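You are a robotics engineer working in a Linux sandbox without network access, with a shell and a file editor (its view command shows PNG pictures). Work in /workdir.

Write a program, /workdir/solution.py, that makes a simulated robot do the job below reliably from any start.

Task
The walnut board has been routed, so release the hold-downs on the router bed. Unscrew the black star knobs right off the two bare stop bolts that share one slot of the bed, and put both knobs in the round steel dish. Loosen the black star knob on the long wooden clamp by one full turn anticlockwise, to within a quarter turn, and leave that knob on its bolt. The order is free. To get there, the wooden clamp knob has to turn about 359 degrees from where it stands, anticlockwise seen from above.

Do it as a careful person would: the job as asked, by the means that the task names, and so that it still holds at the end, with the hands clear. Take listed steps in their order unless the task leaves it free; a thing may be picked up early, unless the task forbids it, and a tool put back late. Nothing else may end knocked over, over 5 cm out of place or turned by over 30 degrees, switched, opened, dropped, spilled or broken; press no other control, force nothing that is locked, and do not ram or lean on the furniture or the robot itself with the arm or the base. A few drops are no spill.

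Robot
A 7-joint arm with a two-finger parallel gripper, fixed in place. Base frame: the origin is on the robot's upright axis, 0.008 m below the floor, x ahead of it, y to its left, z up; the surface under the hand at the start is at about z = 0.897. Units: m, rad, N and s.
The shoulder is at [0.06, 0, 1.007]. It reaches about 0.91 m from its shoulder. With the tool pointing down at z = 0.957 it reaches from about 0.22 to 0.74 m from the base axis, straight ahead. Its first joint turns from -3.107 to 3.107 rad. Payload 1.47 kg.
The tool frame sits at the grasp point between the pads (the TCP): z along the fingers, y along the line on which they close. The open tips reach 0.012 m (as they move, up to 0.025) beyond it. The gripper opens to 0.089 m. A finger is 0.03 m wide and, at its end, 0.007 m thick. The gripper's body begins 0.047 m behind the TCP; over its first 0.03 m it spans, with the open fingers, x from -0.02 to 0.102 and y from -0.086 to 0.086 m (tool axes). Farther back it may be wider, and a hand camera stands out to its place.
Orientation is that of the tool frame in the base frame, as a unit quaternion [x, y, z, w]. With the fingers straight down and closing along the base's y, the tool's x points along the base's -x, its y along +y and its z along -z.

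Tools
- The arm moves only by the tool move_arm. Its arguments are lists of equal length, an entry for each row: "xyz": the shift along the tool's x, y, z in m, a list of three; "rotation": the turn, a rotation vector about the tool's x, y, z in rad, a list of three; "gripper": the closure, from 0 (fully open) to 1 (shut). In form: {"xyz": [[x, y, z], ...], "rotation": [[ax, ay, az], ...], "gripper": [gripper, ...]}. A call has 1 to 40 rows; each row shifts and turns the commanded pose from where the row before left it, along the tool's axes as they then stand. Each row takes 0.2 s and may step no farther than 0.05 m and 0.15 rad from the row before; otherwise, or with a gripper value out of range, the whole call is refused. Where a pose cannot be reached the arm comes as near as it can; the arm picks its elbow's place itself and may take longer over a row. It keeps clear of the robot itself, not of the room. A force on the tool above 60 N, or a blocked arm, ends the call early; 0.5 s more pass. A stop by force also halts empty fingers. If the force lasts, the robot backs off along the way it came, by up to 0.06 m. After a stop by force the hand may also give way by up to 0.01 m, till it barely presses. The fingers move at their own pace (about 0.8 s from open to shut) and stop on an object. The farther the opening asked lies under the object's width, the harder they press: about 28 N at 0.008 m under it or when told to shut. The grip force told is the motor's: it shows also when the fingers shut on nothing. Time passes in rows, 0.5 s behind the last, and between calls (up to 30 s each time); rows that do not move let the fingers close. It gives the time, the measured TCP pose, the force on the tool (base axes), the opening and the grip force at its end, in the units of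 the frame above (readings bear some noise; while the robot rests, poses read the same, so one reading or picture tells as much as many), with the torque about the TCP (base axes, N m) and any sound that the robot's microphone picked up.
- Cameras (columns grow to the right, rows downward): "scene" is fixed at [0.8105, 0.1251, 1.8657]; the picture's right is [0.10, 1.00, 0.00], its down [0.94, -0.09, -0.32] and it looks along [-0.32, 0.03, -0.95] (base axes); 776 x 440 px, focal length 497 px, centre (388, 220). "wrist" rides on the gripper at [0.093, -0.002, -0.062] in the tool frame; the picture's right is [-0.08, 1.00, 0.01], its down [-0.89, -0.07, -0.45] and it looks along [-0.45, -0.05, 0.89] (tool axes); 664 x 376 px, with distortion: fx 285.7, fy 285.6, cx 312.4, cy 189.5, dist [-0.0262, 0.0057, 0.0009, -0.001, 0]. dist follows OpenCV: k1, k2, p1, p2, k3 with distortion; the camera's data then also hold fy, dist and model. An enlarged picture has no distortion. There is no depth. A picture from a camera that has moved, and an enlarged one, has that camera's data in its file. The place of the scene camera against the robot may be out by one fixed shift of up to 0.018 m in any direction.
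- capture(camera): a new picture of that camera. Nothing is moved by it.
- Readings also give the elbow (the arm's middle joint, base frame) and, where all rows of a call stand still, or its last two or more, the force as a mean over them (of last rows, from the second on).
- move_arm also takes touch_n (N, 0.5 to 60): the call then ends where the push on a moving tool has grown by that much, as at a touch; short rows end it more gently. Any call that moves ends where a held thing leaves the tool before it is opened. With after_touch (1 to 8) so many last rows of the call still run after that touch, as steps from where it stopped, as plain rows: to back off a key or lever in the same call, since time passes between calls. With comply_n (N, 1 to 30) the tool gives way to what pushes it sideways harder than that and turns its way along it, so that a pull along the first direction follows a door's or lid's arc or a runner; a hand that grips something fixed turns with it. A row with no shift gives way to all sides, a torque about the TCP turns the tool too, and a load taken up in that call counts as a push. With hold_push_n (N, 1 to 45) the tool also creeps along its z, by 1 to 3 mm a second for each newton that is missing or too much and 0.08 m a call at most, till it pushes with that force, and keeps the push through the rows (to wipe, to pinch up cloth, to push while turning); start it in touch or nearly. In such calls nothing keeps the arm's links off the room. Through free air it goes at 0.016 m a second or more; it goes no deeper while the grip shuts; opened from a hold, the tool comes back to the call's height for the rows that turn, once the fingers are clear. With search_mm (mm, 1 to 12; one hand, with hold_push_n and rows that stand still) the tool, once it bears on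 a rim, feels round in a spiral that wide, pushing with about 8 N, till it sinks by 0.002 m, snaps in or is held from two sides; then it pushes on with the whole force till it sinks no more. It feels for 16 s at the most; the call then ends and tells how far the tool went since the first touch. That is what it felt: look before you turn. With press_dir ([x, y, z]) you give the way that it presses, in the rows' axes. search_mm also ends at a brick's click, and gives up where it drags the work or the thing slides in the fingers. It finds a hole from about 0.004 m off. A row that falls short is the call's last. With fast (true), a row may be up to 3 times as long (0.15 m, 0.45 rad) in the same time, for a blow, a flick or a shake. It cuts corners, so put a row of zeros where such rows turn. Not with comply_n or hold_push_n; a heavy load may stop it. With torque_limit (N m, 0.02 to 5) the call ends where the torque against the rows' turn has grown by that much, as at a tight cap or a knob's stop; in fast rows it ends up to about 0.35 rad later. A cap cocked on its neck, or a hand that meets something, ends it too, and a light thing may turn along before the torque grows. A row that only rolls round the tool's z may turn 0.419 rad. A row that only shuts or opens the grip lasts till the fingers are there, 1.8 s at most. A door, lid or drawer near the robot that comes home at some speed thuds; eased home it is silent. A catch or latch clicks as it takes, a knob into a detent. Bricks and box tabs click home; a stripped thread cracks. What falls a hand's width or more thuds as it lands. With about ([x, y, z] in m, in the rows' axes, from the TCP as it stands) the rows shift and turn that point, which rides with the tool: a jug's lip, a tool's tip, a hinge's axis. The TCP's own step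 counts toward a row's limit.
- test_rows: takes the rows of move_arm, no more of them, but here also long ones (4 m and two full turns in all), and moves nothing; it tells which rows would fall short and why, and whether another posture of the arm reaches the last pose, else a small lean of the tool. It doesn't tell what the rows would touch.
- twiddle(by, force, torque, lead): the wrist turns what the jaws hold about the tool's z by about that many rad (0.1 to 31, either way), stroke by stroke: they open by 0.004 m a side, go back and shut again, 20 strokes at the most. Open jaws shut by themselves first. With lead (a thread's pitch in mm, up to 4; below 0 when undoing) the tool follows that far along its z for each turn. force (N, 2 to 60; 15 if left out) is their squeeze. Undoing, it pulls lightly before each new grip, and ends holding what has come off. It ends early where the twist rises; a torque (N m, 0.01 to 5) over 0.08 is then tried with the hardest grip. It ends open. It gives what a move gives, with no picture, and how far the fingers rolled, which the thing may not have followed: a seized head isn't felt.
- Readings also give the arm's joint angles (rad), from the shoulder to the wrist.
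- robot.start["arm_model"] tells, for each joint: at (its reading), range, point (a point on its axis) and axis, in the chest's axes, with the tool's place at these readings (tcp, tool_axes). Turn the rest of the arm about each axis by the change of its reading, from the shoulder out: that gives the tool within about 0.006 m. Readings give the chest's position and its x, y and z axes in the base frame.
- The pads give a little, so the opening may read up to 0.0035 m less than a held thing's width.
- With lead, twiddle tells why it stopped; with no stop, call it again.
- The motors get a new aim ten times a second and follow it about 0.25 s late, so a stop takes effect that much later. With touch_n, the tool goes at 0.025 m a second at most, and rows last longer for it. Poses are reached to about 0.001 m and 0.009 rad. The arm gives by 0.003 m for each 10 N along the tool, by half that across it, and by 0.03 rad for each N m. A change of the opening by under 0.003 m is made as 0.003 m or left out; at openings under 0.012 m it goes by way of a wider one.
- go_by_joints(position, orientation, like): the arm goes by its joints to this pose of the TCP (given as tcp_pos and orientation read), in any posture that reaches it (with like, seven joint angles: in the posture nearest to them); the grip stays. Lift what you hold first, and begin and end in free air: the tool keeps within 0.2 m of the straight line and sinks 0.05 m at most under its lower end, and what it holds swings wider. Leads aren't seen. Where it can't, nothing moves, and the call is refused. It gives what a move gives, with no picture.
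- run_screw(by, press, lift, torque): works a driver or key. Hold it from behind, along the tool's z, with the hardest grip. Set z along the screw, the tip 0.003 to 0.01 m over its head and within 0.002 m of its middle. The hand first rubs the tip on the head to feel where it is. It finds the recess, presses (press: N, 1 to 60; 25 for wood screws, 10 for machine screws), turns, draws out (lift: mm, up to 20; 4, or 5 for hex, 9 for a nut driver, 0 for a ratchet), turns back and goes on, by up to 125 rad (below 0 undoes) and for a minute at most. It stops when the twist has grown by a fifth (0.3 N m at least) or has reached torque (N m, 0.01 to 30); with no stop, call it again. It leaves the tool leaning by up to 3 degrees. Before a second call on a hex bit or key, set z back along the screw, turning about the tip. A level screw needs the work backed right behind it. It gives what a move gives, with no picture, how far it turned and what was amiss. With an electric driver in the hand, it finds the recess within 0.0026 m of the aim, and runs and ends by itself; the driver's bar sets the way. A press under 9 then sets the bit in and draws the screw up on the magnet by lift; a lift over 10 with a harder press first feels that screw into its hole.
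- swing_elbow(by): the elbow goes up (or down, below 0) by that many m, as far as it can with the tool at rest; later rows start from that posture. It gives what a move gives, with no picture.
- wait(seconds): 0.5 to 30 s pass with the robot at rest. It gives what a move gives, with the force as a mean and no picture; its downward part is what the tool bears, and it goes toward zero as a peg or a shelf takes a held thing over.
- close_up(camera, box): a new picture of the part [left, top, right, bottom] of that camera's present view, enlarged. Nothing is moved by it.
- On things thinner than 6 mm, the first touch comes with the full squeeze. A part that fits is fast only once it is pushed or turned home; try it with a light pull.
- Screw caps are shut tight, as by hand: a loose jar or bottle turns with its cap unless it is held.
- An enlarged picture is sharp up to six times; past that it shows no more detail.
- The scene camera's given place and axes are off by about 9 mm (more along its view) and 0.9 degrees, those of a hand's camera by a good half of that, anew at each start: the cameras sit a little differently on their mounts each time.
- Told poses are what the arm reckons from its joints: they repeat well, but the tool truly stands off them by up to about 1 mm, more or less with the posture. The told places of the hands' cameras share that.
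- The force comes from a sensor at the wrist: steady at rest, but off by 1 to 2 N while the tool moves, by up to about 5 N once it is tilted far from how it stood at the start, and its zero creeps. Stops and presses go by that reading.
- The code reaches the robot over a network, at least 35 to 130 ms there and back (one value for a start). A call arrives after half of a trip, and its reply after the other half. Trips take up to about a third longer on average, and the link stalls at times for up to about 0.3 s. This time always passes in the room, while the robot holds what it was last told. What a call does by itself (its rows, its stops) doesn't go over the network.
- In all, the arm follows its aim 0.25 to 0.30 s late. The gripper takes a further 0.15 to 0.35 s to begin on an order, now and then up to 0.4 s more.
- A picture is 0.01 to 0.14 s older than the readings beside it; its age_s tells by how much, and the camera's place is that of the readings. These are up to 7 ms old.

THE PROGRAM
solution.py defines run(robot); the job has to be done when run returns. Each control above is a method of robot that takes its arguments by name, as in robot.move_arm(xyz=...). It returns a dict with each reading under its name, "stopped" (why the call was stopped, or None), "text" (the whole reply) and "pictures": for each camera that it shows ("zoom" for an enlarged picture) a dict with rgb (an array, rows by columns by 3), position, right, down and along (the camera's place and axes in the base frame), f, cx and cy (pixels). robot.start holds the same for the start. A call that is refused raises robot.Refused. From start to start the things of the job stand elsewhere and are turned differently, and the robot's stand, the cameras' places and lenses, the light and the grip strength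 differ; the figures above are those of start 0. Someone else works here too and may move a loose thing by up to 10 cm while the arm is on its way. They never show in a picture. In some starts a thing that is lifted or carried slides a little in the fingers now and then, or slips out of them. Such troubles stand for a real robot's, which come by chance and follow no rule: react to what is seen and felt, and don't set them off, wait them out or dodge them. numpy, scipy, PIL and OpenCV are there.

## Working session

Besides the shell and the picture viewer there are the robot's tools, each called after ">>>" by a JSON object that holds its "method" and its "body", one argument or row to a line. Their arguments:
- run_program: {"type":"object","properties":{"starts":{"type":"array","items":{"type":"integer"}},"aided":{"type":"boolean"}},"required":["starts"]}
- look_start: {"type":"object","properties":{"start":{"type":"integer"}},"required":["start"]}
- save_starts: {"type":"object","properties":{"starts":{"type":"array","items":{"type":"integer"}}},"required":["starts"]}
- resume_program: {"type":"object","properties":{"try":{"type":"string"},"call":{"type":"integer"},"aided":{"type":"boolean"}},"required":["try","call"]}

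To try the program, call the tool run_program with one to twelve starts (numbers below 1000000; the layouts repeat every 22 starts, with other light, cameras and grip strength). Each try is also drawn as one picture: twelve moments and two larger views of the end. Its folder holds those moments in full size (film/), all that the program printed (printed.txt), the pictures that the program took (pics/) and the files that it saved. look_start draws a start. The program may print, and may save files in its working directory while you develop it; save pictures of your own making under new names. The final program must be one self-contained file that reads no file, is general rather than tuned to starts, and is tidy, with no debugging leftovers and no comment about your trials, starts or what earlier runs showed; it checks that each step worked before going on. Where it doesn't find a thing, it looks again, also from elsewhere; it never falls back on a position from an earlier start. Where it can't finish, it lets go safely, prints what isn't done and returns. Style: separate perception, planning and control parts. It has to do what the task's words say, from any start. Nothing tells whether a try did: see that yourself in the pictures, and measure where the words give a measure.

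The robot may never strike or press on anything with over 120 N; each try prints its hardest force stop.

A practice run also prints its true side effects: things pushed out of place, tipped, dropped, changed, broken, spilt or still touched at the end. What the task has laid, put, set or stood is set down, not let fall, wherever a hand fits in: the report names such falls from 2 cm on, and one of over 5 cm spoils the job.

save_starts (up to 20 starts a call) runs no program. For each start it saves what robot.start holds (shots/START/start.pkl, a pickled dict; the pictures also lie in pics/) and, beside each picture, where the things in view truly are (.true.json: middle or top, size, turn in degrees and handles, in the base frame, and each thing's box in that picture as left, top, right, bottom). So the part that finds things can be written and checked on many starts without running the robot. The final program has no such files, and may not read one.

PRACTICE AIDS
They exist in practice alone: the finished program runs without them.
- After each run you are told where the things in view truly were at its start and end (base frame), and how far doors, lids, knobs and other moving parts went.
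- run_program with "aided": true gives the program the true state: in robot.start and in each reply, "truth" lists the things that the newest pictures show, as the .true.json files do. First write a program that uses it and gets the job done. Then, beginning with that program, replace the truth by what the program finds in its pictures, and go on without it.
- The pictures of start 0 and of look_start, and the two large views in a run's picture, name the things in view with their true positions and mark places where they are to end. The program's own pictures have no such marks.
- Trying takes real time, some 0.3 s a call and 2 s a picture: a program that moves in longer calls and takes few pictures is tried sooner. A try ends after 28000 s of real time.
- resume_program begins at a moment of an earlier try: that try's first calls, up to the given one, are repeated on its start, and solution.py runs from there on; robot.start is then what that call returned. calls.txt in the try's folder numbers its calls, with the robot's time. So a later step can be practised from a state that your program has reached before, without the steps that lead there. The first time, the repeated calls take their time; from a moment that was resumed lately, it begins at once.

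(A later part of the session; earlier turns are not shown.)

```bash
cd /workdir; cat build.sh; wc -l parts/*.py; cat parts/0_head.py parts/1_perception.py
```

```text
#!/bin/bash
cd /workdir; cat parts/0_head.py parts/1_perception.py parts/2_planning.py parts/3_control.py "$@" > solution.py; python3 -c "import solution" && wc -l solution.py
   53 parts/0_head.py
  419 parts/1_perception.py
  276 parts/2_planning.py
  406 parts/3_control.py
 1154 total
"""Release the hold-downs on a router bed.

The star knobs of the two stop bolts are unscrewed and set down in the steel
dish, and the star knob of the wooden clamp is loosened by one turn.

  Perception  matches the outlines of knobs and dish in pictures and places them in space.
  Planning    chooses hand poses that are within reach and clear of other things.
  Control     drives the arm and the cameras, and checks each step of the job.

Units are m, rad and N, in the robot's base frame.
"""
from dataclasses import dataclass, replace
from functools import lru_cache
from itertools import combinations, product

import cv2
import numpy as np
from scipy.spatial.transform import Rotation

DEG = np.pi / 180
TURN = 2 * np.pi
LOBE = TURN / 5
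UP = np.array([0.0, 0.0, 1.0])


class Trouble(Exception):
    """A step did not work."""


def level(angle):
    """The level unit vector(s) at this angle from the base's x."""
    return np.stack([np.cos(angle), np.sin(angle), np.zeros_like(angle)], -1)


def bearing(vector):
    return float(np.arctan2(vector[1], vector[0]))


def span(vector):
    """The length of the vector(s) as seen from above."""
    return np.linalg.norm(vector[..., :2], axis=-1)


def at_height(point, height):
    return np.append(point[:2], height)


def wrap(angle, period=TURN):
    return (angle + period / 2) % period - period / 2


def spin(rotation_vector):
    return Rotation.from_rotvec(rotation_vector).as_matrix()


# ======================================================================
# Perception
# ======================================================================

KNOB_RADII = (0.021, 0.033)
DISH_RADII = (0.056, 0.092)
KNOB_TOP = 0.25       # in radii above the middle of a knob's head
KNOB_FOOT = 0.69      # in radii below it
HUB_WIDTH = 0.72      # of the hub under the head, in radii
STOP_HEIGHT = 1.25    # of a stop knob's head over the bed, in radii
DISH_FLOOR = 0.31     # over the bed, as a share of the rim's height
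DISH_ROOM = 0.88      # inside the wall, as a share of the rim's radius
FAINT_MATCH = 0.34    # the share of an outline that lies on edges of the picture
FAIR_MATCH = 0.38
GOOD_MATCH = 0.47
CLOSE_ERRORS = (0.0004, 0.0012)    # of a close sighting, across and along its line of sight
MOUNT_ERRORS = (0.005, 0.008)      # of the hand camera's given place and axes


def knob_rings():
    """A five-lobed knob of radius 1 as a stack of rings, one lobe along x."""
    angles = np.arange(0, 360, 4) * DEG
    radii = np.cos(np.outer(angles, [0, 5, 10, 15])) @ [0.884, 0.142, -0.013, -0.013]
    star = level(angles) * radii[:, None]
    head = [(0.86, KNOB_TOP), (0.95, 0.22), (1, 0.16), (1, 0), (1, -0.16), (0.9, -KNOB_TOP)]
    hub = [(0.42, -KNOB_TOP), (0.34, -KNOB_FOOT)]
    return np.array([star * size + z * UP for size, z in head]
                    + [level(angles) * size + z * UP for size, z in hub])


KNOB = knob_rings()
STAR = KNOB[KNOB[:, 0, 2] == 0]
RIM = level(np.arange(0, 360, 4) * DEG)[None]


@dataclass(eq=False)
class Thing:
    """A knob (by the middle of its head) or the dish (by the middle of its rim)."""
    centre: np.ndarray
    radius: float
    phase: float = 0.0    # the bearing of a lobe; on a tipped knob, that of the hub
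    tip: float = 0.0      # how far the knob's axis is from upright

    @property
    def axes(self):
        return spin(self.phase * UP) @ spin([0, -self.tip, 0])

    @property
    def flat(self):
        return abs(np.sin(self.tip)) < 0.01

    @property
    def upturned(self):
        return self.tip > 135 * DEG

    @property
    def period(self):
        """The turn after which a knob looks the same again."""
        return LOBE if self.flat else TURN

    @property
    def bottom(self):
        return self.centre[2] + self.outline(KNOB)[..., 2].min()

    def outline(self, rings):
        """The model's rings at this thing's size and attitude, about its centre."""
        return self.radius * rings @ self.axes.T


@dataclass
class Sighting:
    """A thing in one picture. Its distance is known only as a multiple of its radius."""
    view: "View"
    thing: Thing
    score: float

    @property
    def ray(self):
        return (self.thing.centre - self.view.eye) / self.thing.radius


@dataclass
class Layout:
    stops: list           # the two stop knobs, the one nearer to the robot first
    clamp: Thing
    dish: Thing

    @property
    def knob_radius(self):
        return self.clamp.radius

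    @property
    def bed(self):
        return bed_height(self.stops[0])

    @property
    def dish_floor(self):
        rim = self.dish.centre
        return rim - (1 - DISH_FLOOR) * (rim[2] - self.bed) * UP

    @property
    def slot(self):
        """The bearing of the stop bolts' slot, away from the robot."""
        return bearing(self.stops[1].centre - self.stops[0].centre)

    @property
    def clamp_side(self):
        """The bearing across the slot toward the clamp. The bed is bare between the hold-downs."""
        return self.slot + np.sign(wrap(bearing(self.clamp.centre - self.stops[0].centre) - self.slot)) * TURN / 4

    def free_side(self, point):
        """The bearing from a point toward that bare part of the bed."""
        return bearing(self.stops[0].centre + 0.05 * level(self.clamp_side) - point)

    def in_dish(self, knob):
        return span(knob.centre - self.dish.centre) < self.dish.radius

    def on_bolt(self, knob):
        over_bolt = any(span(knob.centre - stop.centre) < 0.015 for stop in self.stops)
        return over_bolt and knob.tip == 0 and knob.centre[2] > self.bed + knob.radius

    def corrected(self, shift, knob_radius):
        knobs = [replace(k, centre=k.centre + shift, radius=knob_radius) for k in (*self.stops, self.clamp)]
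        return Layout(knobs[:2], knobs[2], replace(self.dish, centre=self.dish.centre + shift))


class View:
    """A picture with its camera. `mount` corrects the camera's place and axes."""

    def __init__(self, picture, mount=np.zeros(6)):
        axes = np.array([picture[key] for key in ("right", "down", "along")], float)
        self.eye = np.asarray(picture["position"], float) + mount[:3] @ axes
        self.axes = axes @ spin(mount[3:] @ axes).T
        self.rgb = np.asarray(picture["rgb"], np.float32)
        self.size = np.array(self.rgb.shape[1::-1])
        self.focal = np.array([picture["f"], picture.get("fy", picture["f"])])
        self.middle = np.array([picture["cx"], picture["cy"]])
        self.dist = picture.get("dist", np.zeros(5))

    def project(self, points):
        """The points' pixels, and which of them are in the picture."""
        local = (points - self.eye) @ self.axes.T
        depth = np.maximum(local[..., 2], 1e-3)
        x, y = local[..., 0] / depth, local[..., 1] / depth
        k1, k2, p1, p2, k3 = self.dist
        r2 = x * x + y * y
        gain = 1 + r2 * (k1 + r2 * (k2 + r2 * k3))
        bent = np.stack([x * gain + 2 * p1 * x * y + p2 * (r2 + 2 * x * x),
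                         y * gain + 2 * p2 * x * y + p1 * (r2 + 2 * y * y)], -1)
        pixels = bent * self.focal + self.middle
        in_lens = r2 < 1.4 * np.sum((self.size / 2 / self.focal) ** 2)
        return pixels, in_lens & np.all((pixels >= 0) & (pixels <= self.size - 1), -1)

    def colours(self, points):
        """The colours seen at a 2-D array of points, and which of them are in the picture."""
        pixels, seen = self.project(points)
        rgb = cv2.remap(self.rgb, pixels.astype(np.float32), None, cv2.INTER_LINEAR,
                        borderMode=cv2.BORDER_REPLICATE)
        return rgb, seen


def brightness(rgb):
    """Low on black plastic, high on wood."""
    return np.sqrt(rgb[..., 0] / 255)


def warmth(rgb):
    """Low on steel and other colourless things, high on wood, whether lit or shaded."""
    return np.log((rgb[..., 0] + 12) / (rgb[..., 2] + 12))


def level_grid(centre, half, cell):
    steps = np.arange(-int(half / cell), int(half / cell) + 1) * cell
    x, y = np.meshgrid(steps, steps)
    return centre + np.stack([x, y, np.zeros_like(x)], -1)


class EdgeMap:
    """A view's edges, laid out on a level plane, against which outlines are matched.

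    An edge counts in full where the feature rises from the thing to its
    surroundings, and with the weight `reverse` where it falls.
    """
    DIRECTIONS = 32
    SAMPLES = 100

    def __init__(self, view, feature, centre, within, extent, cell, blur, reverse=0.0):
        self.view, self.cell = view, cell
        rgb, seen = view.colours(level_grid(centre, within + extent, cell))
        self.margin = len(seen) // 2 - int(within / cell)
        sigma = blur / cell
        dy, dx = np.gradient(cv2.GaussianBlur(feature(rgb), (0, 0), sigma) * 2.5 * sigma)
        seen = cv2.erode(seen.astype(np.uint8), np.ones((2 * int(2 * sigma) + 1,) * 2, np.uint8))
        slope = np.hypot(dx, dy)
        strength = 255 * seen * slope / np.hypot(slope, 0.12)
        degrees = np.round(np.arctan2(dy, dx) / DEG).astype(int)
        cosines = np.cos(np.arange(360) * DEG - np.arange(self.DIRECTIONS)[:, None] * TURN / self.DIRECTIONS)
        weights = cosines ** 8 * np.where(cosines > 0, 1, reverse)
        self.edges = [(strength * weight[degrees]).astype(np.uint8) for weight in weights]

    def silhouette(self, rings, thing):
        """Evenly spread cells of the thing's outline as it falls on the plane, and their normals."""
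        eye = self.view.eye - thing.centre
        outline = thing.outline(rings)
        flat = eye[:2] + (outline[..., :2] - eye[:2]) * eye[2] / (eye[2] - outline[..., 2:])
        scale = 200 / np.abs(flat).max()
        mask = np.zeros((405, 405), np.uint8)
        mesh = np.round(flat * scale + 202).astype(np.int32)
        for ring in mesh:
            cv2.fillPoly(mask, [ring], 1)
        cv2.polylines(mask, mesh.swapaxes(0, 1).copy(), False, 1)
        contour = max(cv2.findContours(mask, cv2.RETR_EXTERNAL, cv2.CHAIN_APPROX_NONE)[0], key=len)[:, 0]
        picks = np.linspace(0, len(contour), self.SAMPLES, endpoint=False).astype(int)
        dx, dy = (np.roll(contour, -6, axis=0) - np.roll(contour, 6, axis=0))[picks].T
        normals = np.round(np.arctan2(dx, -dy) / TURN * self.DIRECTIONS).astype(int)
        return np.round((contour[picks] - 202) / scale / self.cell).astype(int), normals

    def scores(self, rings, thing):
        """For each place, the share of the outline that runs along edges."""
        size = len(self.edges[0]) - 2 * self.margin
        total = np.zeros((size, size), np.uint16)
        cells, normals = self.silhouette(rings, thing)
        for (column, row), normal in zip(cells.clip(-self.margin, self.margin) + self.margin, normals):
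            total += self.edges[normal][row:row + size, column:column + size]
        return total / np.float32(255 * self.SAMPLES)


class Matcher:
    """Searches around a point for the places where an outline fits all of the views."""

    def __init__(self, views, feature, centre, within, extent, cell, blur, reverse=0.0):
        self.view = views[0]
        self.places = level_grid(centre, within, cell)
        self.allowed = span(self.places - centre) <= within
        self.maps_at = lru_cache(maxsize=3)(lambda height: [
            EdgeMap(view, feature, at_height(centre, height), within, extent, cell, blur, reverse)
            for view in views])

    def match(self, rings, guesses, count=1):
        """Try each guess at each place; the best sightings come first."""
        best = np.zeros(self.allowed.shape, np.float32)
        choice = np.zeros(best.shape, int)
        for index, guess in enumerate(guesses):
            maps = self.maps_at(guess.centre[2])
            scores = sum(edges.scores(rings, guess) for edges in maps) * self.allowed / len(maps)
            choice[scores > best] = index
            best = np.maximum(best, scores)
        found = []
        for _ in range(count):
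            peak = np.unravel_index(best.argmax(), best.shape)
            guess = guesses[choice[peak]]
            thing = replace(guess, centre=at_height(self.places[peak], guess.centre[2]))
            found.append(Sighting(self.view, thing, float(best[peak])))
            best[span(self.places - thing.centre) < 0.025] = 0
        return found

    def polish(self, rings, thing, grow=0.0, rise=0.0, turn=0.0, tip=0.0):
        """Improve a guess by changes of these sizes, then by ever smaller ones."""
        for scale in (1, 0.5, 0.25, 0.125):
            changes = [(0, -scale * step, scale * step) if step else (0,) for step in (rise, grow, turn, tip)]
            guesses = [Thing(thing.centre + up * UP, thing.radius * (1 + out), thing.phase + by, thing.tip + over)
                       for up, out, by, over in product(*changes)]
            sighting = self.match(rings, guesses)[0]
            thing = sighting.thing
        return sighting


def best_first(sightings, least=0.0):
    return sorted((s for s in sightings if s.score > least), key=lambda s: -s.score)


def resized(thing, smallest, largest):
    """The thing in sizes between these multiples of its own."""
    count = 1 + int(np.log(largest / smallest) / 0.035)
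    return [replace(thing, radius=thing.radius * size) for size in np.geomspace(smallest, largest, count)]


def all_turns(knobs):
    return [replace(knob, phase=phase) for knob in knobs for phase in np.arange(0, knob.period, 8 * DEG)]


def spot_knobs(view, centre, within):
    """All upright knobs seen from afar around this point."""
    matcher = Matcher([view], brightness, centre, within, 0.04, 0.0015, 0.0013)
    guesses = all_turns(Thing(centre, radius) for radius in np.geomspace(0.02, 0.038, 12))
    return best_first(matcher.match(STAR, guesses, 8), FAIR_MATCH)


def spot_dishes(view, centre, within, radii=np.geomspace(0.055, 0.1, 24), least=FAIR_MATCH):
    """All round, colourless things of about the dish's size around this point."""
    def polish(dish):
        return Matcher([view], warmth, dish.centre, 0.005, 0.11, 0.0008, 0.0015).polish(RIM, dish, grow=0.02)

    matcher = Matcher([view], warmth, centre, within, 0.11, 0.002, 0.002)
    rough = matcher.match(RIM, [Thing(centre, radius) for radius in radii], 3)
    return best_first((polish(s.thing) for s in rough), least)


def knob_matcher(views, centre, within=0.003, cell=0.00025):
    return Matcher(views, brightness, centre, within, 0.045, cell, cell + 0.00025, reverse=0.7)


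def fit_knob(view, guesses, within):
    """An upright knob in a close view, within this distance of where it is guessed to be, or None."""
    rough = knob_matcher([view], guesses[0].centre, within, 0.0008).match(KNOB, all_turns(guesses))[0].thing
    sighting = knob_matcher([view], rough.centre).polish(KNOB, rough, grow=0.02, turn=3 * DEG)
    return sighting if sighting.score > GOOD_MATCH else None


def right_way_up(knob, ground):
    """From above, the head hides the hub. It points up if there is no room for it below."""
    if knob.tip < 12 * DEG:
        knob = replace(knob, tip=0.0)
    if knob.tip < 45 * DEG and knob.bottom < ground - knob.radius * (KNOB_FOOT - KNOB_TOP) / 2:
        return replace(knob, phase=knob.phase + np.pi, tip=np.pi - knob.tip)
    return knob


def spot_loose_knobs(views, ground, within, radius, least=FAIR_MATCH):
    """All knobs of this radius that lie around a point of the ground, whichever way up."""
    def polish(rough):
        matcher = knob_matcher(views, rough.centre, 0.004, 0.0004)
        sighting = matcher.polish(KNOB, rough, rise=0.002, turn=3 * DEG, tip=0 if rough.flat else 8 * DEG)
        return replace(sighting, thing=right_way_up(sighting.thing, ground[2]))

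    cell = max(0.001, within / 100)
    lying = [Thing(ground + height * UP, radius, tip=tip * DEG)
             for height in np.arange(KNOB_TOP * radius, 1.6 * radius, 3 * cell)
             for tip in (0, 22, 42, 65, 90) if tip == 0 or height > radius / 2]
    rough = knob_matcher(views, ground, within, cell).match(KNOB, all_turns(lying), int(within / 0.05) + 2)
    return best_first((polish(s.thing) for s in rough), least)


def sight_equations(sighting, across, along):
    """Weighted linear equations for a thing's centre and radius and for the camera's mount."""
    view, ray = sighting.view, sighting.ray
    lengthwise = np.outer(ray, ray) / (ray @ ray)
    weight = (np.eye(3) - lengthwise) / across + lengthwise / along
    swing = np.cross(ray * sighting.thing.radius, view.axes).T
    return weight @ np.column_stack([np.eye(3), -ray, -view.axes.T, swing]), weight @ view.eye


def locate(sightings, across, along, mount_error=(1e-6, 1e-6)):
    """The thing that explains these sightings, the mount's correction, and the worst misfit.

    `across` and `along` are a sighting's errors across and along its line of sight;
    `mount_error` is how far the camera's place and axes may be off.
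    """
    rows, values = zip(*(sight_equations(s, across, along) for s in sightings))
    belief = np.hstack([np.zeros((6, 4)), np.diag(1 / np.repeat(mount_error, 3))])
    matrix, values = np.vstack([*rows, belief]), np.hstack([*values, np.zeros(6)])
    answer = np.linalg.lstsq(matrix, values, rcond=None)[0]
    first = sightings[0].thing.phase
    phase = first + np.mean([wrap(s.thing.phase - first, LOBE) for s in sightings])
    return Thing(answer[:3], answer[3], phase), answer[4:], np.abs(matrix @ answer - values).max()


def gather(sightings, radii):
    """The things that far views from at least two places agree on, the surest first."""
    def agreed(group):
        thing, _, misfit = locate(group, 0.003, 0.025)
        alike = all(abs(wrap(s.thing.phase - thing.phase, LOBE)) < 10 * DEG for s in group)
        apart = all(span(a.view.eye - b.view.eye) > 0.04 for a, b in combinations(group, 2))
        return thing if alike and apart and misfit < 2.5 and radii[0] < thing.radius < radii[1] else None

    groups = []
    for pair in combinations(sightings, 2):
        if max(s.score for s in pair) > GOOD_MATCH and agreed(pair):
            group = list(pair)
            for other in sightings:
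                if agreed(group + [other]):
                    group.append(other)
            groups.append(group)
    groups.sort(key=lambda group: -sum(s.score for s in group))
    return distinct(agreed(group) for group in groups)


def distinct(things):
    """The things, without those that stand where an earlier one does."""
    kept = []
    for thing in things:
        if all(span(thing.centre - other.centre) > 1.2 * thing.radius for other in kept):
            kept.append(thing)
    return kept


def bed_height(stop):
    return stop.centre[2] - STOP_HEIGHT * stop.radius


def share_slot(views, a, b):
    """Whether two knobs stand equally high with a dark slot running from one to the other."""
    if abs(a.centre[2] - b.centre[2]) > 0.018:
        return False
    aside = level(bearing(b.centre - a.centre) + TURN / 4)
    line = a.centre + np.linspace(0.35, 0.65, 15)[:, None] * (b.centre - a.centre)
    points = line + np.linspace(-0.03, 0.03, 41)[:, None, None] * aside
    points[..., 2] = bed_height(a)
    for view in views:
        rgb, seen = view.colours(points)
        lanes = np.percentile(brightness(rgb), 75, axis=1)
        if seen.all() and lanes[12:29].min() < 0.65 * np.median(lanes):
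            return True
    return False


def identify(views, knobs, dishes):
    """Give the things their roles, or None. The clamp's knob stands higher than the stops'."""
    for pair in combinations(knobs, 2):
        if dishes and share_slot(views, *pair):
            height = max(knob.centre[2] for knob in pair)
            raised = [knob for knob in knobs if 0.012 < knob.centre[2] - height < 0.08]
            if raised:
                clamp = min(raised, key=lambda knob: span(knob.centre - pair[0].centre))
                stops = sorted(pair, key=lambda knob: span(knob.centre))
                return Layout(stops, clamp, dishes[0])
    return None
```

```bash
cd /workdir; cat parts/2_planning.py
```

```text
# ======================================================================
# Planning
# ======================================================================

SHOULDER = np.array([0.06, 0.0, 1.007])
ARM_LENGTH = 0.628        # from shoulder to wrist, with some to spare
WRIST_BEHIND = 0.247      # from the TCP back to the wrist
WRIST_ASIDE = 0.076       # from the tool's axis to the wrist
WORK_RANGE = 0.85         # from the shoulder; what lies farther is no part of the job
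ROLL_RANGE = 145 * DEG    # of the hand's heading, either way from straight outward
GRIP_DEPTH = 0.011        # from the TCP on to the middle of a gripped head
FINGER_END = 0.024        # from the TCP on to the ends of nearly shut fingers
FINGER_EDGE = 0.015       # from the middle of a finger to its edges
HOVER = 0.03              # over the gripping pose, where the fingers are clear of the knob
THREAD_PITCH = 0.054      # in knob radii
TURNOVER_RANGE = 0.46     # from the shoulder, where the hand can lean far both ways


@dataclass
class Pose:
    """A pose of the hand, its jaws closing along a level line."""
    position: np.ndarray
    heading: float        # the bearing of the camera's side, counted on past half a turn
    lean: float = 0.0     # how far that side is tilted up

    @property
    def axes(self):
        ahead, cos, sin = level(self.heading), np.cos(self.lean), np.sin(self.lean)
        x, z = cos * ahead + sin * UP, sin * ahead - cos * UP
        return np.column_stack([x, np.cross(z, x), z])

    def raised(self, height):
        return replace(self, position=self.position + height * UP)

    def at_height(self, height):
        return self.raised(height - self.position[2])

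    def clearing(self, height):
        """The pose, raised if need be so that the fingers' lowest corners stay just over this height."""
        lowest = self.position[2] - FINGER_END * np.cos(self.lean) - FINGER_EDGE * np.sin(self.lean)
        return self.raised(max(0.0, height + 0.0015 - lowest))

    def turned(self, pivot, angle):
        return Pose(pivot + spin(angle * UP) @ (self.position - pivot), self.heading + angle, self.lean)


@dataclass
class Sector:
    """The headings between which the hand can work on a knob."""
    first: float
    last: float
    lean: float


@dataclass
class Hold:
    """A free knob in the hand, both as they stood when it was gripped."""
    knob: Thing
    grip: Pose

    def turn_to(self, heading, lean):
        return replace(self.grip, heading=heading, lean=lean).axes @ self.grip.axes.T

    def tip_at(self, lean):
        """How far the knob is from upright when the hand has this lean."""
        return np.arccos(np.clip(UP @ self.turn_to(0.0, lean) @ self.knob.axes @ UP, -1, 1))

    def standing_on(self, spot, heading, lean):
        turn = self.turn_to(heading, lean)
        depth = -(self.knob.outline(KNOB) @ turn.T)[..., 2].min()
        return Pose(spot + depth * UP + turn @ (self.grip.position - self.knob.centre), heading, lean)


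def outward(point):
    return bearing(point - SHOULDER)


def in_reach(pose):
    fingers = pose.axes[:, 2]
    wrist = pose.position - WRIST_BEHIND * fingers - SHOULDER
    along = wrist @ fingers
    return np.hypot(along, np.linalg.norm(wrist - along * fingers) - WRIST_ASIDE) < ARM_LENGTH


def pulled_in(pose):
    """The pose, drawn toward the robot as far as is needed to reach it."""
    while not in_reach(pose) and span(pose.position - SHOULDER) > 0.25:
        pose = replace(pose, position=pose.position - 0.005 * level(outward(pose.position)))
    return pose


def between(a, b, share):
    return Pose(a.position + share * (b.position - a.position),
                a.heading + share * (b.heading - a.heading), a.lean + share * (b.lean - a.lean))


def subdivide(poses, step, turn=0.14):
    """The way from the first pose through the others, in steps no longer than these."""
    path = []
    for a, b in zip(poses, poses[1:]):
        count = 1 + int(max(np.linalg.norm(b.position - a.position) / step,
                            np.hypot(b.heading - a.heading, b.lean - a.lean) / turn))
        path += [between(a, b, (index + 1) / count) for index in range(count)]
    return path


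def plan_route(start, goal, height, crossing):
    """Up, across with the hand nearly upright, and down. Long ways lead over `crossing`, where the bed is bare."""
    across = [replace(pose, lean=np.clip(pose.lean, 0, 20 * DEG)) for pose in (start, goal)]
    ends = np.array([start.position, goal.position])
    if span(ends[1] - ends[0]) > span(ends - crossing).max() + 0.02:
        across.insert(1, replace(between(*across, 0.5), position=crossing))
    return [pulled_in(pose.at_height(max(height, pose.position[2]))) for pose in (start, *across, goal)] + [goal]


def plan_lookouts(dishes, knobs, ground, height):
    """High poses to look from: at what the scene camera hints at, then ever farther round."""
    hints = [np.mean(points, axis=0) for points in (dishes[:1], knobs[:2]) if points]
    bearings = [outward(hint) for hint in hints] or [0.0]
    onward = 1 if bearings[-1] >= bearings[0] else -1
    aims = [(outward(hint) + onward * side * DEG, span(hint - SHOULDER)) for hint in hints for side in (-8, 8)]
    aims += [(bearings[-1] + onward * side * DEG, 0.62) for side in (22, 36, 50, 14, 0, -15, -30, -45, -60)]
    aims += [(bearings[-1] + onward * side * DEG, 0.35) for side in range(-60, 61, 20)]
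    for heading, distance in aims:
        radius = np.clip(distance - 0.15, 0.33, 0.43)
        lean = np.clip(30 * DEG + np.arctan2(distance - radius - 0.03, height + 0.11 - ground), 0, 48 * DEG)
        yield pulled_in(Pose(SHOULDER + radius * level(heading), heading, lean).at_height(height))


def turned_toward(side, point, width):
    """The heading nearest to `side` from which a hand over the point can roll by half this width."""
    out = outward(point)
    return out + np.clip(wrap(side - out), width / 2 - ROLL_RANGE, ROLL_RANGE - width / 2)


def plan_looks(point, height, free_side):
    """Poses over a point that show it from three sides, the camera keeping to the free side."""
    middle = turned_toward(free_side, point, 100 * DEG)
    return [pulled_in(Pose(at_height(point, height), middle + aside * DEG)) for aside in (50, 0, -50)]


def plan_grip(knob, heading, lean):
    """The pose that has the knob midway between the pads, and the knob's width there."""
    _, closing, fingers = Pose(knob.centre, heading, lean).axes.T
    reach = knob.outline(KNOB) @ closing
    position = knob.centre + (reach.max() + reach.min()) / 2 * closing - GRIP_DEPTH * fingers
    return Pose(position, heading, lean), np.ptp(reach)


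def plan_hub_grip(knob, heading, lean):
    """The same for the hub of an upturned knob, the fingers' lowest corners just over its head."""
    across, _, fingers = Pose(knob.centre, heading, lean).axes.T
    position = knob.centre - FINGER_END * fingers + FINGER_EDGE * np.sin(lean) * across
    return Pose(position, heading, lean).clearing(knob.centre[2] + KNOB_TOP * knob.radius), HUB_WIDTH * knob.radius


def hover(knob, heading, lean):
    return plan_grip(knob, heading, lean)[0].raised(HOVER)


def plan_sector(knob, free_side, width):
    """Upright with the camera on the free side; a far knob needs the hand leaning outward."""
    out, middle = outward(knob.centre), turned_toward(free_side, knob.centre, width)
    options = [Sector(middle - width / 2, middle + width / 2, 0.0)]
    options += [Sector(out - 38 * DEG, out + 38 * DEG, lean * DEG) for lean in range(3, 37, 3)]
    for sector in options:
        if all(in_reach(hover(knob, heading, sector.lean)) for heading in (sector.first, sector.last)):
            return sector
    raise Trouble("the knob is out of reach")


def plan_views(knob, sector):
    """Poses that show a knob from different sides, heights and slopes."""
    first, last, lean = sector.first + 10 * DEG, sector.last, sector.lean
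    views = [(0.065, first, lean), (0.065, last, lean), (0, last, lean), (0, (first + last) / 2, lean),
             (0, first, max(lean, 22 * DEG))]
    return [pulled_in(hover(knob, heading, tilt).raised(height)) for height, heading, tilt in views]


def plan_stroke(knob, sector, most):
    """An anticlockwise stroke that follows the thread, and the knob's width between the pads.

    One pad bears on one lobe and the other on two, so the knob cannot turn in the grip.
    """
    heading = sector.first + (knob.phase - TURN / 4 - sector.first) % (LOBE / 2)
    sweep = min(most, sector.last - heading)
    grip, width = plan_grip(knob, heading, sector.lean)
    angles = np.linspace(0, sweep, 2 + int(abs(sweep) / 0.135))
    return [grip.turned(knob.centre, a).raised(THREAD_PITCH * knob.radius * a / TURN) for a in angles], width


def plan_pick(knob, layout, others):
    """A grip on a loose knob that keeps the fingers off the things round it, and the knob's width."""
    if knob.upturned and span(knob.centre - turnover_spot(layout)) < 0.04:
        return plan_hub_grip(knob, leaning_heading(layout, 60 * DEG), 60 * DEG)
    out, free_side = outward(knob.centre), layout.free_side(knob.centre)
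    obstacles = [layout.dish, *layout.stops, *others]
    square = knob.phase + (TURN / 4 if knob.flat else 0)
    options = []
    for offset, lean in product(np.arange(0, TURN, LOBE / 4), np.arange(0, 33, 8) * DEG):
        heading = out + wrap(square + offset - out)
        grip, width = (plan_hub_grip if knob.upturned and lean > 10 * DEG else plan_grip)(knob, heading, lean)
        if abs(heading - out) < ROLL_RANGE and in_reach(grip.raised(2 * HOVER)):
            fingers = knob.centre + finger_backs(heading, width / 2)
            room = min(np.abs(span(fingers - thing.centre) - thing.radius).min() for thing in obstacles)
            askew = lean + abs(wrap(offset, knob.period / 2))
            options.append((merit(room - 0.008, heading - free_side, askew), grip.clearing(knob.bottom), width))
    if not options:
        raise Trouble("the knob lies out of reach")
    return max(options, key=lambda option: option[0])[1:]


def turnover_spot(layout):
    """A spot on the bare bed between the hold-downs, where a tipped knob can be righted."""
    front, across = layout.stops[0].centre, level(layout.clamp_side)
    lane = front + 0.7 * (layout.clamp.centre - front) @ across * across
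    spots = lane + np.linspace(-0.14, 0.04, 19)[:, None] * level(layout.slot)
    return at_height(spots[np.abs(span(spots - SHOULDER) - TURNOVER_RANGE).argmin()], layout.bed)


def leaning_heading(layout, lean):
    """The heading that keeps a hand leaning at that spot over the bare bed, with its wrist bent."""
    toward_clamp = np.sign(layout.clamp_side - layout.slot)
    if lean > 0:
        return outward(turnover_spot(layout)) + toward_clamp * 55 * DEG
    return layout.slot - toward_clamp * 15 * DEG


def plan_turnover(hold, layout):
    """The pose that lays a tipped knob down nearer to upright; as it lay, if it would only fall back."""
    lean = min(np.arange(-30, 46, 3) * DEG, key=lambda lean: hold.tip_at(lean) + 0.1 * abs(lean))
    if hold.tip_at(lean) > 100 * DEG:
        lean = hold.grip.lean
    return hold.standing_on(turnover_spot(layout), leaning_heading(layout, lean), lean)


def plan_set_down(hold, layout, others):
    """The pose that stands the held knob in the dish, beside the others or beside room for one more."""
    floor, inside, radius = layout.dish_floor, DISH_ROOM * layout.dish.radius, hold.knob.radius
    spots = level_grid(floor, inside - radius, 0.001).reshape(-1, 3)
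    options = []
    for heading in outward(floor) + np.arange(-ROLL_RANGE, ROLL_RANGE, 10 * DEG):
        fingers = spots[:, None] + finger_backs(heading, radius)
        gaps = [inside - span(spots - floor) - radius, inside - span(fingers - floor).max(1)]
        for other in [knob.centre for knob in others] or [floor - (radius + 0.002) * level(heading)]:
            gaps += [span(spots - other) - 2 * radius, span(fingers - other).min(1) - radius]
        room = np.min(gaps, axis=0)
        for tilt in np.arange(0, 25, 8) * DEG:
            pose = hold.standing_on(spots[room.argmax()], heading, hold.grip.lean + tilt)
            if in_reach(pose.raised(2 * HOVER)):
                options.append((merit(room.max(), heading - layout.free_side(floor), tilt), pose))
    if not options:
        raise Trouble("the dish is out of reach")
    return max(options, key=lambda option: option[0])[1]


def stands_on(knob, floor):
    return knob.tip < 25 * DEG and knob.centre[2] < floor[2] + knob.radius


def leaves_room(knob, dish):
    """Whether a second knob fits into the dish beside this one."""
    return span(knob.centre - dish.centre) + DISH_ROOM * dish.radius > 3 * knob.radius


def finger_backs(heading, radius):
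    """Points on the backs of the fingers as they let go of a knob, from the knob's middle."""
    return np.array([ahead * level(heading) + side * (radius + 0.011) * level(heading + TURN / 4)
                     for ahead in (-FINGER_EDGE, 0, FINGER_EDGE) for side in (-1, 1)])


def merit(room, off_free_side, askew):
    """Enough room comes first, then a hand square to the knob, then the camera on the free side."""
    return min(room, 0.003) - 0.01 * askew - 0.002 * abs(wrap(off_free_side))
```

```bash
cd /workdir; cat parts/3_control.py
```

```text
# ======================================================================
# Control
# ======================================================================

FULL_OPENING = 0.089
ROWS_PER_CALL = 40
RIM_CLEARANCE = 0.028     # under a carried knob, enough for one that has slid down the fingers


def tool_frame(reading):
    return np.array(reading["tcp_pos"], float), Rotation.from_quat(reading["orientation"]).as_matrix()


class Arm:
    """The arm with its gripper and hand camera."""

    def __init__(self, robot):
        self.robot = robot
        self.reading = robot.start
        self.mount = np.zeros(6)
        self.opening = FULL_OPENING
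        self.take_bearings()

    def take_bearings(self):
        """Go on from where the hand is. Rows are steps, so the commanded frame is kept track of."""
        self.position, self.axes = tool_frame(self.reading)
        roughly = outward(self.position) - self.reading["joint angles"][6]
        heading = roughly + wrap(bearing(self.axes[:, 1]) + TURN / 4 - roughly)
        self.pose = Pose(self.position, heading, np.arcsin(self.axes[2, 0]))

    @property
    def height(self):
        return self.reading["tcp_pos"][2]

    @property
    def upper_arm_roll(self):
        return abs(self.reading["joint angles"][2])

    @property
    def gripping(self):
        return self.reading["width"] > self.opening + 0.003 and self.reading["finger_force"] > 5

    def row_to(self, pose):
        shift = np.round((pose.position - self.position) @ self.axes, 4)
        turn = np.round(Rotation.from_matrix(self.axes.T @ pose.axes).as_rotvec(), 4)
        self.position, self.axes, self.pose = self.position + self.axes @ shift, self.axes @ spin(turn), pose
        return shift.tolist(), turn.tolist()

    def follow(self, poses, step=0.03, **limits):
        """Go through these poses and come to rest. False if the arm stopped or fell short."""
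        path = subdivide([self.pose, *poses], step) + [poses[-1]]
        for first in range(0, len(path), ROWS_PER_CALL):
            shifts, turns = zip(*[self.row_to(pose) for pose in path[first:first + ROWS_PER_CALL]])
            closure = [float(1 - self.opening / FULL_OPENING)] * len(shifts)
            self.reading = self.robot.move_arm(xyz=list(shifts), rotation=list(turns), gripper=closure, **limits)
            position, axes = tool_frame(self.reading)
            offset, twist = position - self.position, Rotation.from_matrix(self.axes.T @ axes).as_rotvec()
            if self.reading["stopped"] or np.linalg.norm(offset) > 0.009 or np.linalg.norm(twist) > 4 * DEG:
                self.take_bearings()
                return False
        if not self.gripping:
            self.position, self.axes = self.position + offset / 4, self.axes @ spin(twist / 4)
        return True

    def move(self, *poses, **options):
        if not self.follow(poses, **options):
            raise Trouble(f"a move failed ({self.reading['stopped'] or 'it fell short'})")

    def swing_to(self, pose):
        """Go by the joints into the posture that has the elbow on top. Only for high in the air."""
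        out = outward(pose.position)
        try:
            self.reading = self.robot.go_by_joints(
                position=pose.position.tolist(), orientation=Rotation.from_matrix(pose.axes).as_quat().tolist(),
                like=[out, 0.0, 0.0, 2.0, 0.0, 1.0, float(out - pose.heading)])
        except self.robot.Refused:
            self.follow([pose])
        self.take_bearings()

    def lift_elbow(self):
        """Repeated strokes walk the elbow to one side, where the shoulder runs out of travel."""
        roll = np.inf
        while 0.6 < self.upper_arm_roll < roll - 0.05:
            roll = self.upper_arm_roll
            self.reading = self.robot.swing_elbow(by=0.2)

    def feel_down(self, depth, force):
        """Sink until the hand or its load bears on something. False if it met nothing."""
        return not self.follow([self.pose.raised(-depth)], step=0.003, touch_n=force)

    def open_to(self, opening):
        self.opening = min(opening, FULL_OPENING)
        self.follow([self.pose])

    def grip(self, pose, width):
        """Come down round a knob of this width and close on it. False if it is not in the grip."""
        if self.follow([pose], step=0.005, touch_n=8) or self.height < pose.position[2] + 0.004:
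            self.open_to(width - 0.012)
        return self.gripping

    def put_down(self, pose):
        """Lower the held knob from straight above and let go. False if it bore at the wrong height."""
        above = self.pose
        touched = self.feel_down(self.height - pose.position[2] + 0.009, 3)
        footing = touched and self.height < pose.position[2] + 0.016
        if footing:
            self.open_to(self.reading["width"] + 0.008)
        self.move(above, step=0.015)
        return footing

    def view(self):
        return View(self.robot.capture(camera="wrist")["pictures"]["wrist"], self.mount)

    def close_view(self, point, extent=0.055):
        """An enlarged picture of what lies around this point."""
        position, axes = tool_frame(self.robot.start)
        camera = View(self.robot.start["pictures"]["wrist"], self.mount)
        as_at_start = position + axes @ self.axes.T @ (point - self.position)
        half = min(extent * camera.focal[0] / np.linalg.norm(as_at_start - camera.eye), camera.size[1] / 2 - 1)
        pixel = np.clip(camera.project(as_at_start)[0], half, camera.size - 1 - half)
        box = [int(edge) for edge in (*(pixel - half), *(pixel + half))]
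        return View(self.robot.close_up(camera="wrist", box=box)["pictures"]["zoom"], self.mount)


class Job:
    """The steps of the job, and what is known about the bed so far."""

    def __init__(self, robot):
        self.robot = robot
        self.arm = Arm(robot)
        self.layout = None
        self.taken_off = 0    # how many knobs ought to be in the dish or on their way there
        self.stowed = []      # the knobs last seen in the dish

    # ---- getting about

    def route_to(self, goal, height=None):
        self.arm.lift_elbow()
        height = height or self.layout.clamp.centre[2] + 0.07
        return plan_route(self.arm.pose, goal, height, self.layout.stops[0].centre)

    def travel(self, goal, height=None):
        self.arm.move(*self.route_to(goal, height))

    def approach(self, pose):
        """Go to over this pose, no higher than a knob in the hand needs to clear the dish's rim."""
        layout = self.layout
        height = layout.dish.centre[2] + RIM_CLEARANCE + KNOB_FOOT * layout.knob_radius + GRIP_DEPTH
        self.travel(pose.at_height(height), height)

    def look_round(self, point, height, extent=None):
        """Views of a point from this height over the dish's rim, from as near as the arm gets."""
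        arm, layout = self.arm, self.layout
        for pose in plan_looks(point, layout.dish.centre[2] + height, layout.free_side(point)):
            if not arm.follow(self.route_to(pose)) and arm.reading["stopped"]:
                raise Trouble(f"a move failed ({arm.reading['stopped']})")
            yield arm.close_view(point, extent) if extent else arm.view()

    def let_go(self):
        """Set down whatever is held, open the fingers and lift the hand clear."""
        arm = self.arm
        if arm.gripping:
            arm.feel_down(max(arm.height - self.layout.bed - 0.02, 0.005), 4)
        arm.open_to(max(arm.reading["width"] + 0.008, arm.opening))
        arm.follow([pulled_in(arm.pose.raised(HOVER)), pulled_in(arm.pose.raised(0.08))])
        arm.open_to(FULL_OPENING)

    # ---- finding things

    def survey(self):
        """Find the three knobs and the dish from high above the bed."""
        arm = self.arm
        ground = at_height(SHOULDER, arm.height - 0.24)
        scene = View(self.robot.start["pictures"]["scene"])
        hints = [[s.thing.centre for s in spot(scene, ground, WORK_RANGE) if s.score > GOOD_MATCH]
                 for spot in (spot_dishes, spot_knobs)]
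        arm.move(pulled_in(arm.pose.raised(0.08)))
        views, knobs, dishes = [], [], []
        for lookout in plan_lookouts(*hints, ground[2], arm.height):
            arm.swing_to(lookout)
            views.append(arm.view())
            below = at_height(lookout.position, ground[2])
            for found, spot in ((knobs, spot_knobs), (dishes, spot_dishes)):
                found += [s for s in spot(views[-1], below, 0.45) if span(s.thing.centre - SHOULDER) < WORK_RANGE]
            self.layout = identify(views, gather(knobs, KNOB_RADII), gather(dishes, DISH_RADII))
            if self.layout:
                return
        raise Trouble("the three knobs and the dish were not all found")

    def sight_closely(self, knob):
        """Sightings of a knob on its bolt, from close by and from several sides."""
        arm = self.arm
        arm.opening = FULL_OPENING
        sector = plan_sector(knob, self.layout.clamp_side, 150 * DEG)
        self.travel(plan_views(knob, sector)[0])
        sightings = []
        for index in range(len(plan_views(knob, sector))):
            arm.move(plan_views(knob, sector)[index])
            sighting = fit_knob(arm.close_view(knob.centre), resized(knob, 0.85, 1.18), 0.025)
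            if sighting:
                sightings.append(sighting)
                knob = locate(sightings, *CLOSE_ERRORS)[0] if len(sightings) > 1 else sighting.thing
        if len(sightings) < 3:
            raise Trouble("the knob was not seen from close by")
        return sightings

    def calibrate(self):
        """Learn from one knob how the hand camera really sits, and the size of the knobs."""
        surveyed = self.layout.stops[0]
        knob, mount, misfit = locate(self.sight_closely(surveyed), *CLOSE_ERRORS, MOUNT_ERRORS)
        if misfit > 6:
            raise Trouble("the close views of the knob disagree")
        self.arm.mount = mount
        self.layout = self.layout.corrected(knob.centre - surveyed.centre, knob.radius)

    def measure(self, knob):
        knob, _, misfit = locate(self.sight_closely(knob), *CLOSE_ERRORS)
        if misfit > 10:
            raise Trouble("the close views of the knob disagree")
        return knob

    def inspect_dish(self):
        """Find the dish anew, since it may have been moved, and see which knobs lie in it."""
        layout = self.layout
        radii = layout.dish.radius * np.geomspace(0.88, 1.13, 11)
        for height in (0.08, 0.24):
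            for view in self.look_round(layout.dish.centre, height):
                for rough in spot_dishes(view, layout.dish.centre, 0.16, radii)[:1]:
                    centre = rough.thing.centre
                    views = list(self.look_round(centre, 0.08, layout.dish.radius + 0.025))
                    sightings = [s for close in views for s in spot_dishes(close, centre, 0.03, radii)[:1]]
                    if len(sightings) > 1:
                        dish, _, misfit = locate(sightings, 0.001, 0.002)
                        if misfit < 2.5 and DISH_RADII[0] < dish.radius < DISH_RADII[1]:
                            layout.dish = dish
                            inside = spot_loose_knobs(views, layout.dish_floor, dish.radius - 0.012, layout.knob_radius)
                            self.stowed = distinct(s.thing for s in inside)[:self.taken_off - self.arm.gripping]
                            return
        raise Trouble("the dish was not found")

    def find_stray(self, lost_at, on_bolts):
        """Search for a knob that is neither in the dish nor one of those still on their bolts."""
        layout = self.layout

        def strays(views, point, within, least):
            found = spot_loose_knobs(list(views), at_height(point, layout.bed), within, layout.knob_radius, least)
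            return [s.thing for s in found if not layout.in_dish(s.thing)
                    and all(span(s.thing.centre - knob.centre) > knob.radius for knob in on_bolts)]

        places = [lost_at, layout.dish.centre, *(stop.centre for stop in layout.stops), turnover_spot(layout)]
        for height, place in product((0.12, 0.26), places):
            for rough in strays(self.look_round(place, height), place, height + 0.05, FAINT_MATCH):
                for knob in strays(self.look_round(rough.centre, 0.06, 0.06), rough.centre, 0.03, GOOD_MATCH):
                    return knob
        raise Trouble("the knob is to be seen neither in the dish nor on the bed")

    # ---- turning knobs

    def stroke(self, knob, sector, most):
        """Grip the knob and turn it anticlockwise. Returns it as it should now stand."""
        (grip, *path), width = plan_stroke(knob, sector, most)
        self.arm.opening = width + 0.018
        self.arm.move(grip.raised(HOVER))
        if not self.arm.grip(grip, width):
            return knob
        self.arm.follow(path, torque_limit=1.5)
        turn = self.arm.pose.heading - grip.heading
        rise = THREAD_PITCH * knob.radius * turn / TURN
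        return replace(knob, centre=knob.centre + rise * UP, phase=knob.phase + turn)

    def comes_off(self):
        """Try the gripped knob with a light pull."""
        arm = self.arm
        seated, height = arm.pose, arm.height
        arm.follow([seated.raised(0.004)], step=0.002)
        free = arm.gripping and arm.height - height > 0.002 and arm.reading["wrist_force"][2] > -5
        arm.follow([seated])
        return free

    def release_and_check(self, expected):
        """Let go of a knob and see how it stands. It may have lagged behind the hand."""
        arm = self.arm
        was_gripped = arm.gripping
        arm.open_to(2 * expected.radius + 0.015)
        arm.move(pulled_in(arm.pose.raised(HOVER)))
        found = fit_knob(arm.close_view(expected.centre), [expected], 0.01)
        if was_gripped and found and span(found.thing.centre - expected.centre) < 0.004:
            seen = replace(expected, phase=found.thing.phase)
        else:
            seen = self.measure(expected)
        lag = (expected.phase - seen.phase + 7 * DEG) % LOBE - 7 * DEG
        return replace(seen, phase=expected.phase - lag)

    def turn_knob(self, knob, angle, sweep, until_free=False):
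        """Turn a knob anticlockwise in strokes of up to `sweep`, counting its turn on the knob itself."""
        sector = plan_sector(knob, self.layout.clamp_side, min(sweep + 38 * DEG, 150 * DEG))
        goal, stalls = knob.phase + angle, 0
        while knob.phase < goal - 8 * DEG:
            turned = self.stroke(knob, sector, min(sweep, goal - knob.phase))
            if until_free and self.comes_off():
                return turned
            turned = self.release_and_check(turned)
            self.arm.lift_elbow()
            stalls += turned.phase < knob.phase + 5 * DEG
            if stalls > 3:
                raise Trouble("the knob does not turn")
            knob = turned
        return knob

    def loosen_clamp(self):
        self.turn_knob(self.measure(self.layout.clamp), TURN, 60 * DEG)

    # ---- carrying knobs

    def take(self, knob):
        """Get a knob into the hand, off its bolt or from wherever it lies."""
        arm, layout = self.arm, self.layout
        if layout.on_bolt(knob):
            knob = self.turn_knob(self.measure(knob), 10 * TURN, 2 * LOBE, until_free=True)
        else:
            grip, width = plan_pick(knob, layout, self.stowed)
            arm.opening = width + 0.012
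            self.approach(grip)
            arm.grip(grip, width)
        if not arm.gripping:
            raise Trouble("the knob did not come into the hand")
        hold = Hold(knob, arm.pose)
        arm.move(arm.pose.raised(HOVER), step=0.005, touch_n=10)
        return hold

    def turn_over(self, hold):
        """Lay the held knob on the bare bed, a step nearer to standing upright."""
        goal = plan_turnover(hold, self.layout)
        self.approach(goal)
        if not self.arm.put_down(goal):
            raise Trouble("the knob found no footing on the bed")

    def stow(self, hold):
        """Carry the held knob to the dish and stand it on the floor."""
        arm, layout = self.arm, self.layout
        for _ in range(4):
            goal = plan_set_down(hold, layout, self.stowed)
            self.approach(goal)
            if not arm.gripping:
                raise Trouble("the knob slipped out")
            seen = spot_dishes(arm.view(), layout.dish.centre, 0.13, [layout.dish.radius], least=0.2)
            if seen and span(seen[0].thing.centre - layout.dish.centre) < 0.007 and arm.put_down(goal):
                return
            self.inspect_dish()
        raise Trouble("the knob found no footing in the dish")

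    def knob_out_of_place(self, on_bolts):
        """The knob that has to be moved next for all that were taken off to stand in the dish, or None."""
        layout, last_place = self.layout, self.arm.position
        self.arm.opening = FULL_OPENING
        self.inspect_dish()
        if len(self.stowed) < self.taken_off:
            return self.find_stray(last_place, [layout.clamp, *on_bolts])
        for knob in sorted(self.stowed, key=lambda knob: -knob.centre[2]):
            if not stands_on(knob, layout.dish_floor) or on_bolts and not leaves_room(knob, layout.dish):
                self.stowed.remove(knob)
                return knob
        return None

    def clear_stop(self, index):
        """Bring the knob of a stop bolt into the dish, fetching and righting it if it goes astray."""
        if index == 0:
            self.inspect_dish()
        self.taken_off = len(self.stowed) + 1
        self.tidy(self.layout.stops[index], self.layout.stops[index + 1:])

    def tidy(self, knob, on_bolts):
        for moves_left in range(16, 0, -1):
            try:
                hold = self.take(knob)
                (self.turn_over if knob.tip > 15 * DEG and moves_left > 2 else self.stow)(hold)
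            except Trouble as trouble:
                print(f"Looking for the knob again: {trouble}.")
                self.let_go()
            knob = self.knob_out_of_place(on_bolts)
            if knob is None:
                return
        raise Trouble("the knob did not end up standing in the dish")


def run(robot):
    job = Job(robot)

    def attempt(what, *steps):
        try:
            for step in steps:
                step()
            return True
        except (Trouble, robot.Refused) as trouble:
            print(f"Not done: {what}: {trouble}.")
            job.let_go()
            return False

    if attempt("releasing any of the hold-downs", job.survey, job.calibrate):
        done = [attempt("loosening the clamp's knob by one turn", job.loosen_clamp),
                attempt("putting the first stop knob in the dish", lambda: job.clear_stop(0)),
                attempt("putting the second stop knob in the dish", lambda: job.clear_stop(1))]
        if all(done):
            print("Done: the clamp is loosened by one turn and both stop knobs are in the dish.")
```

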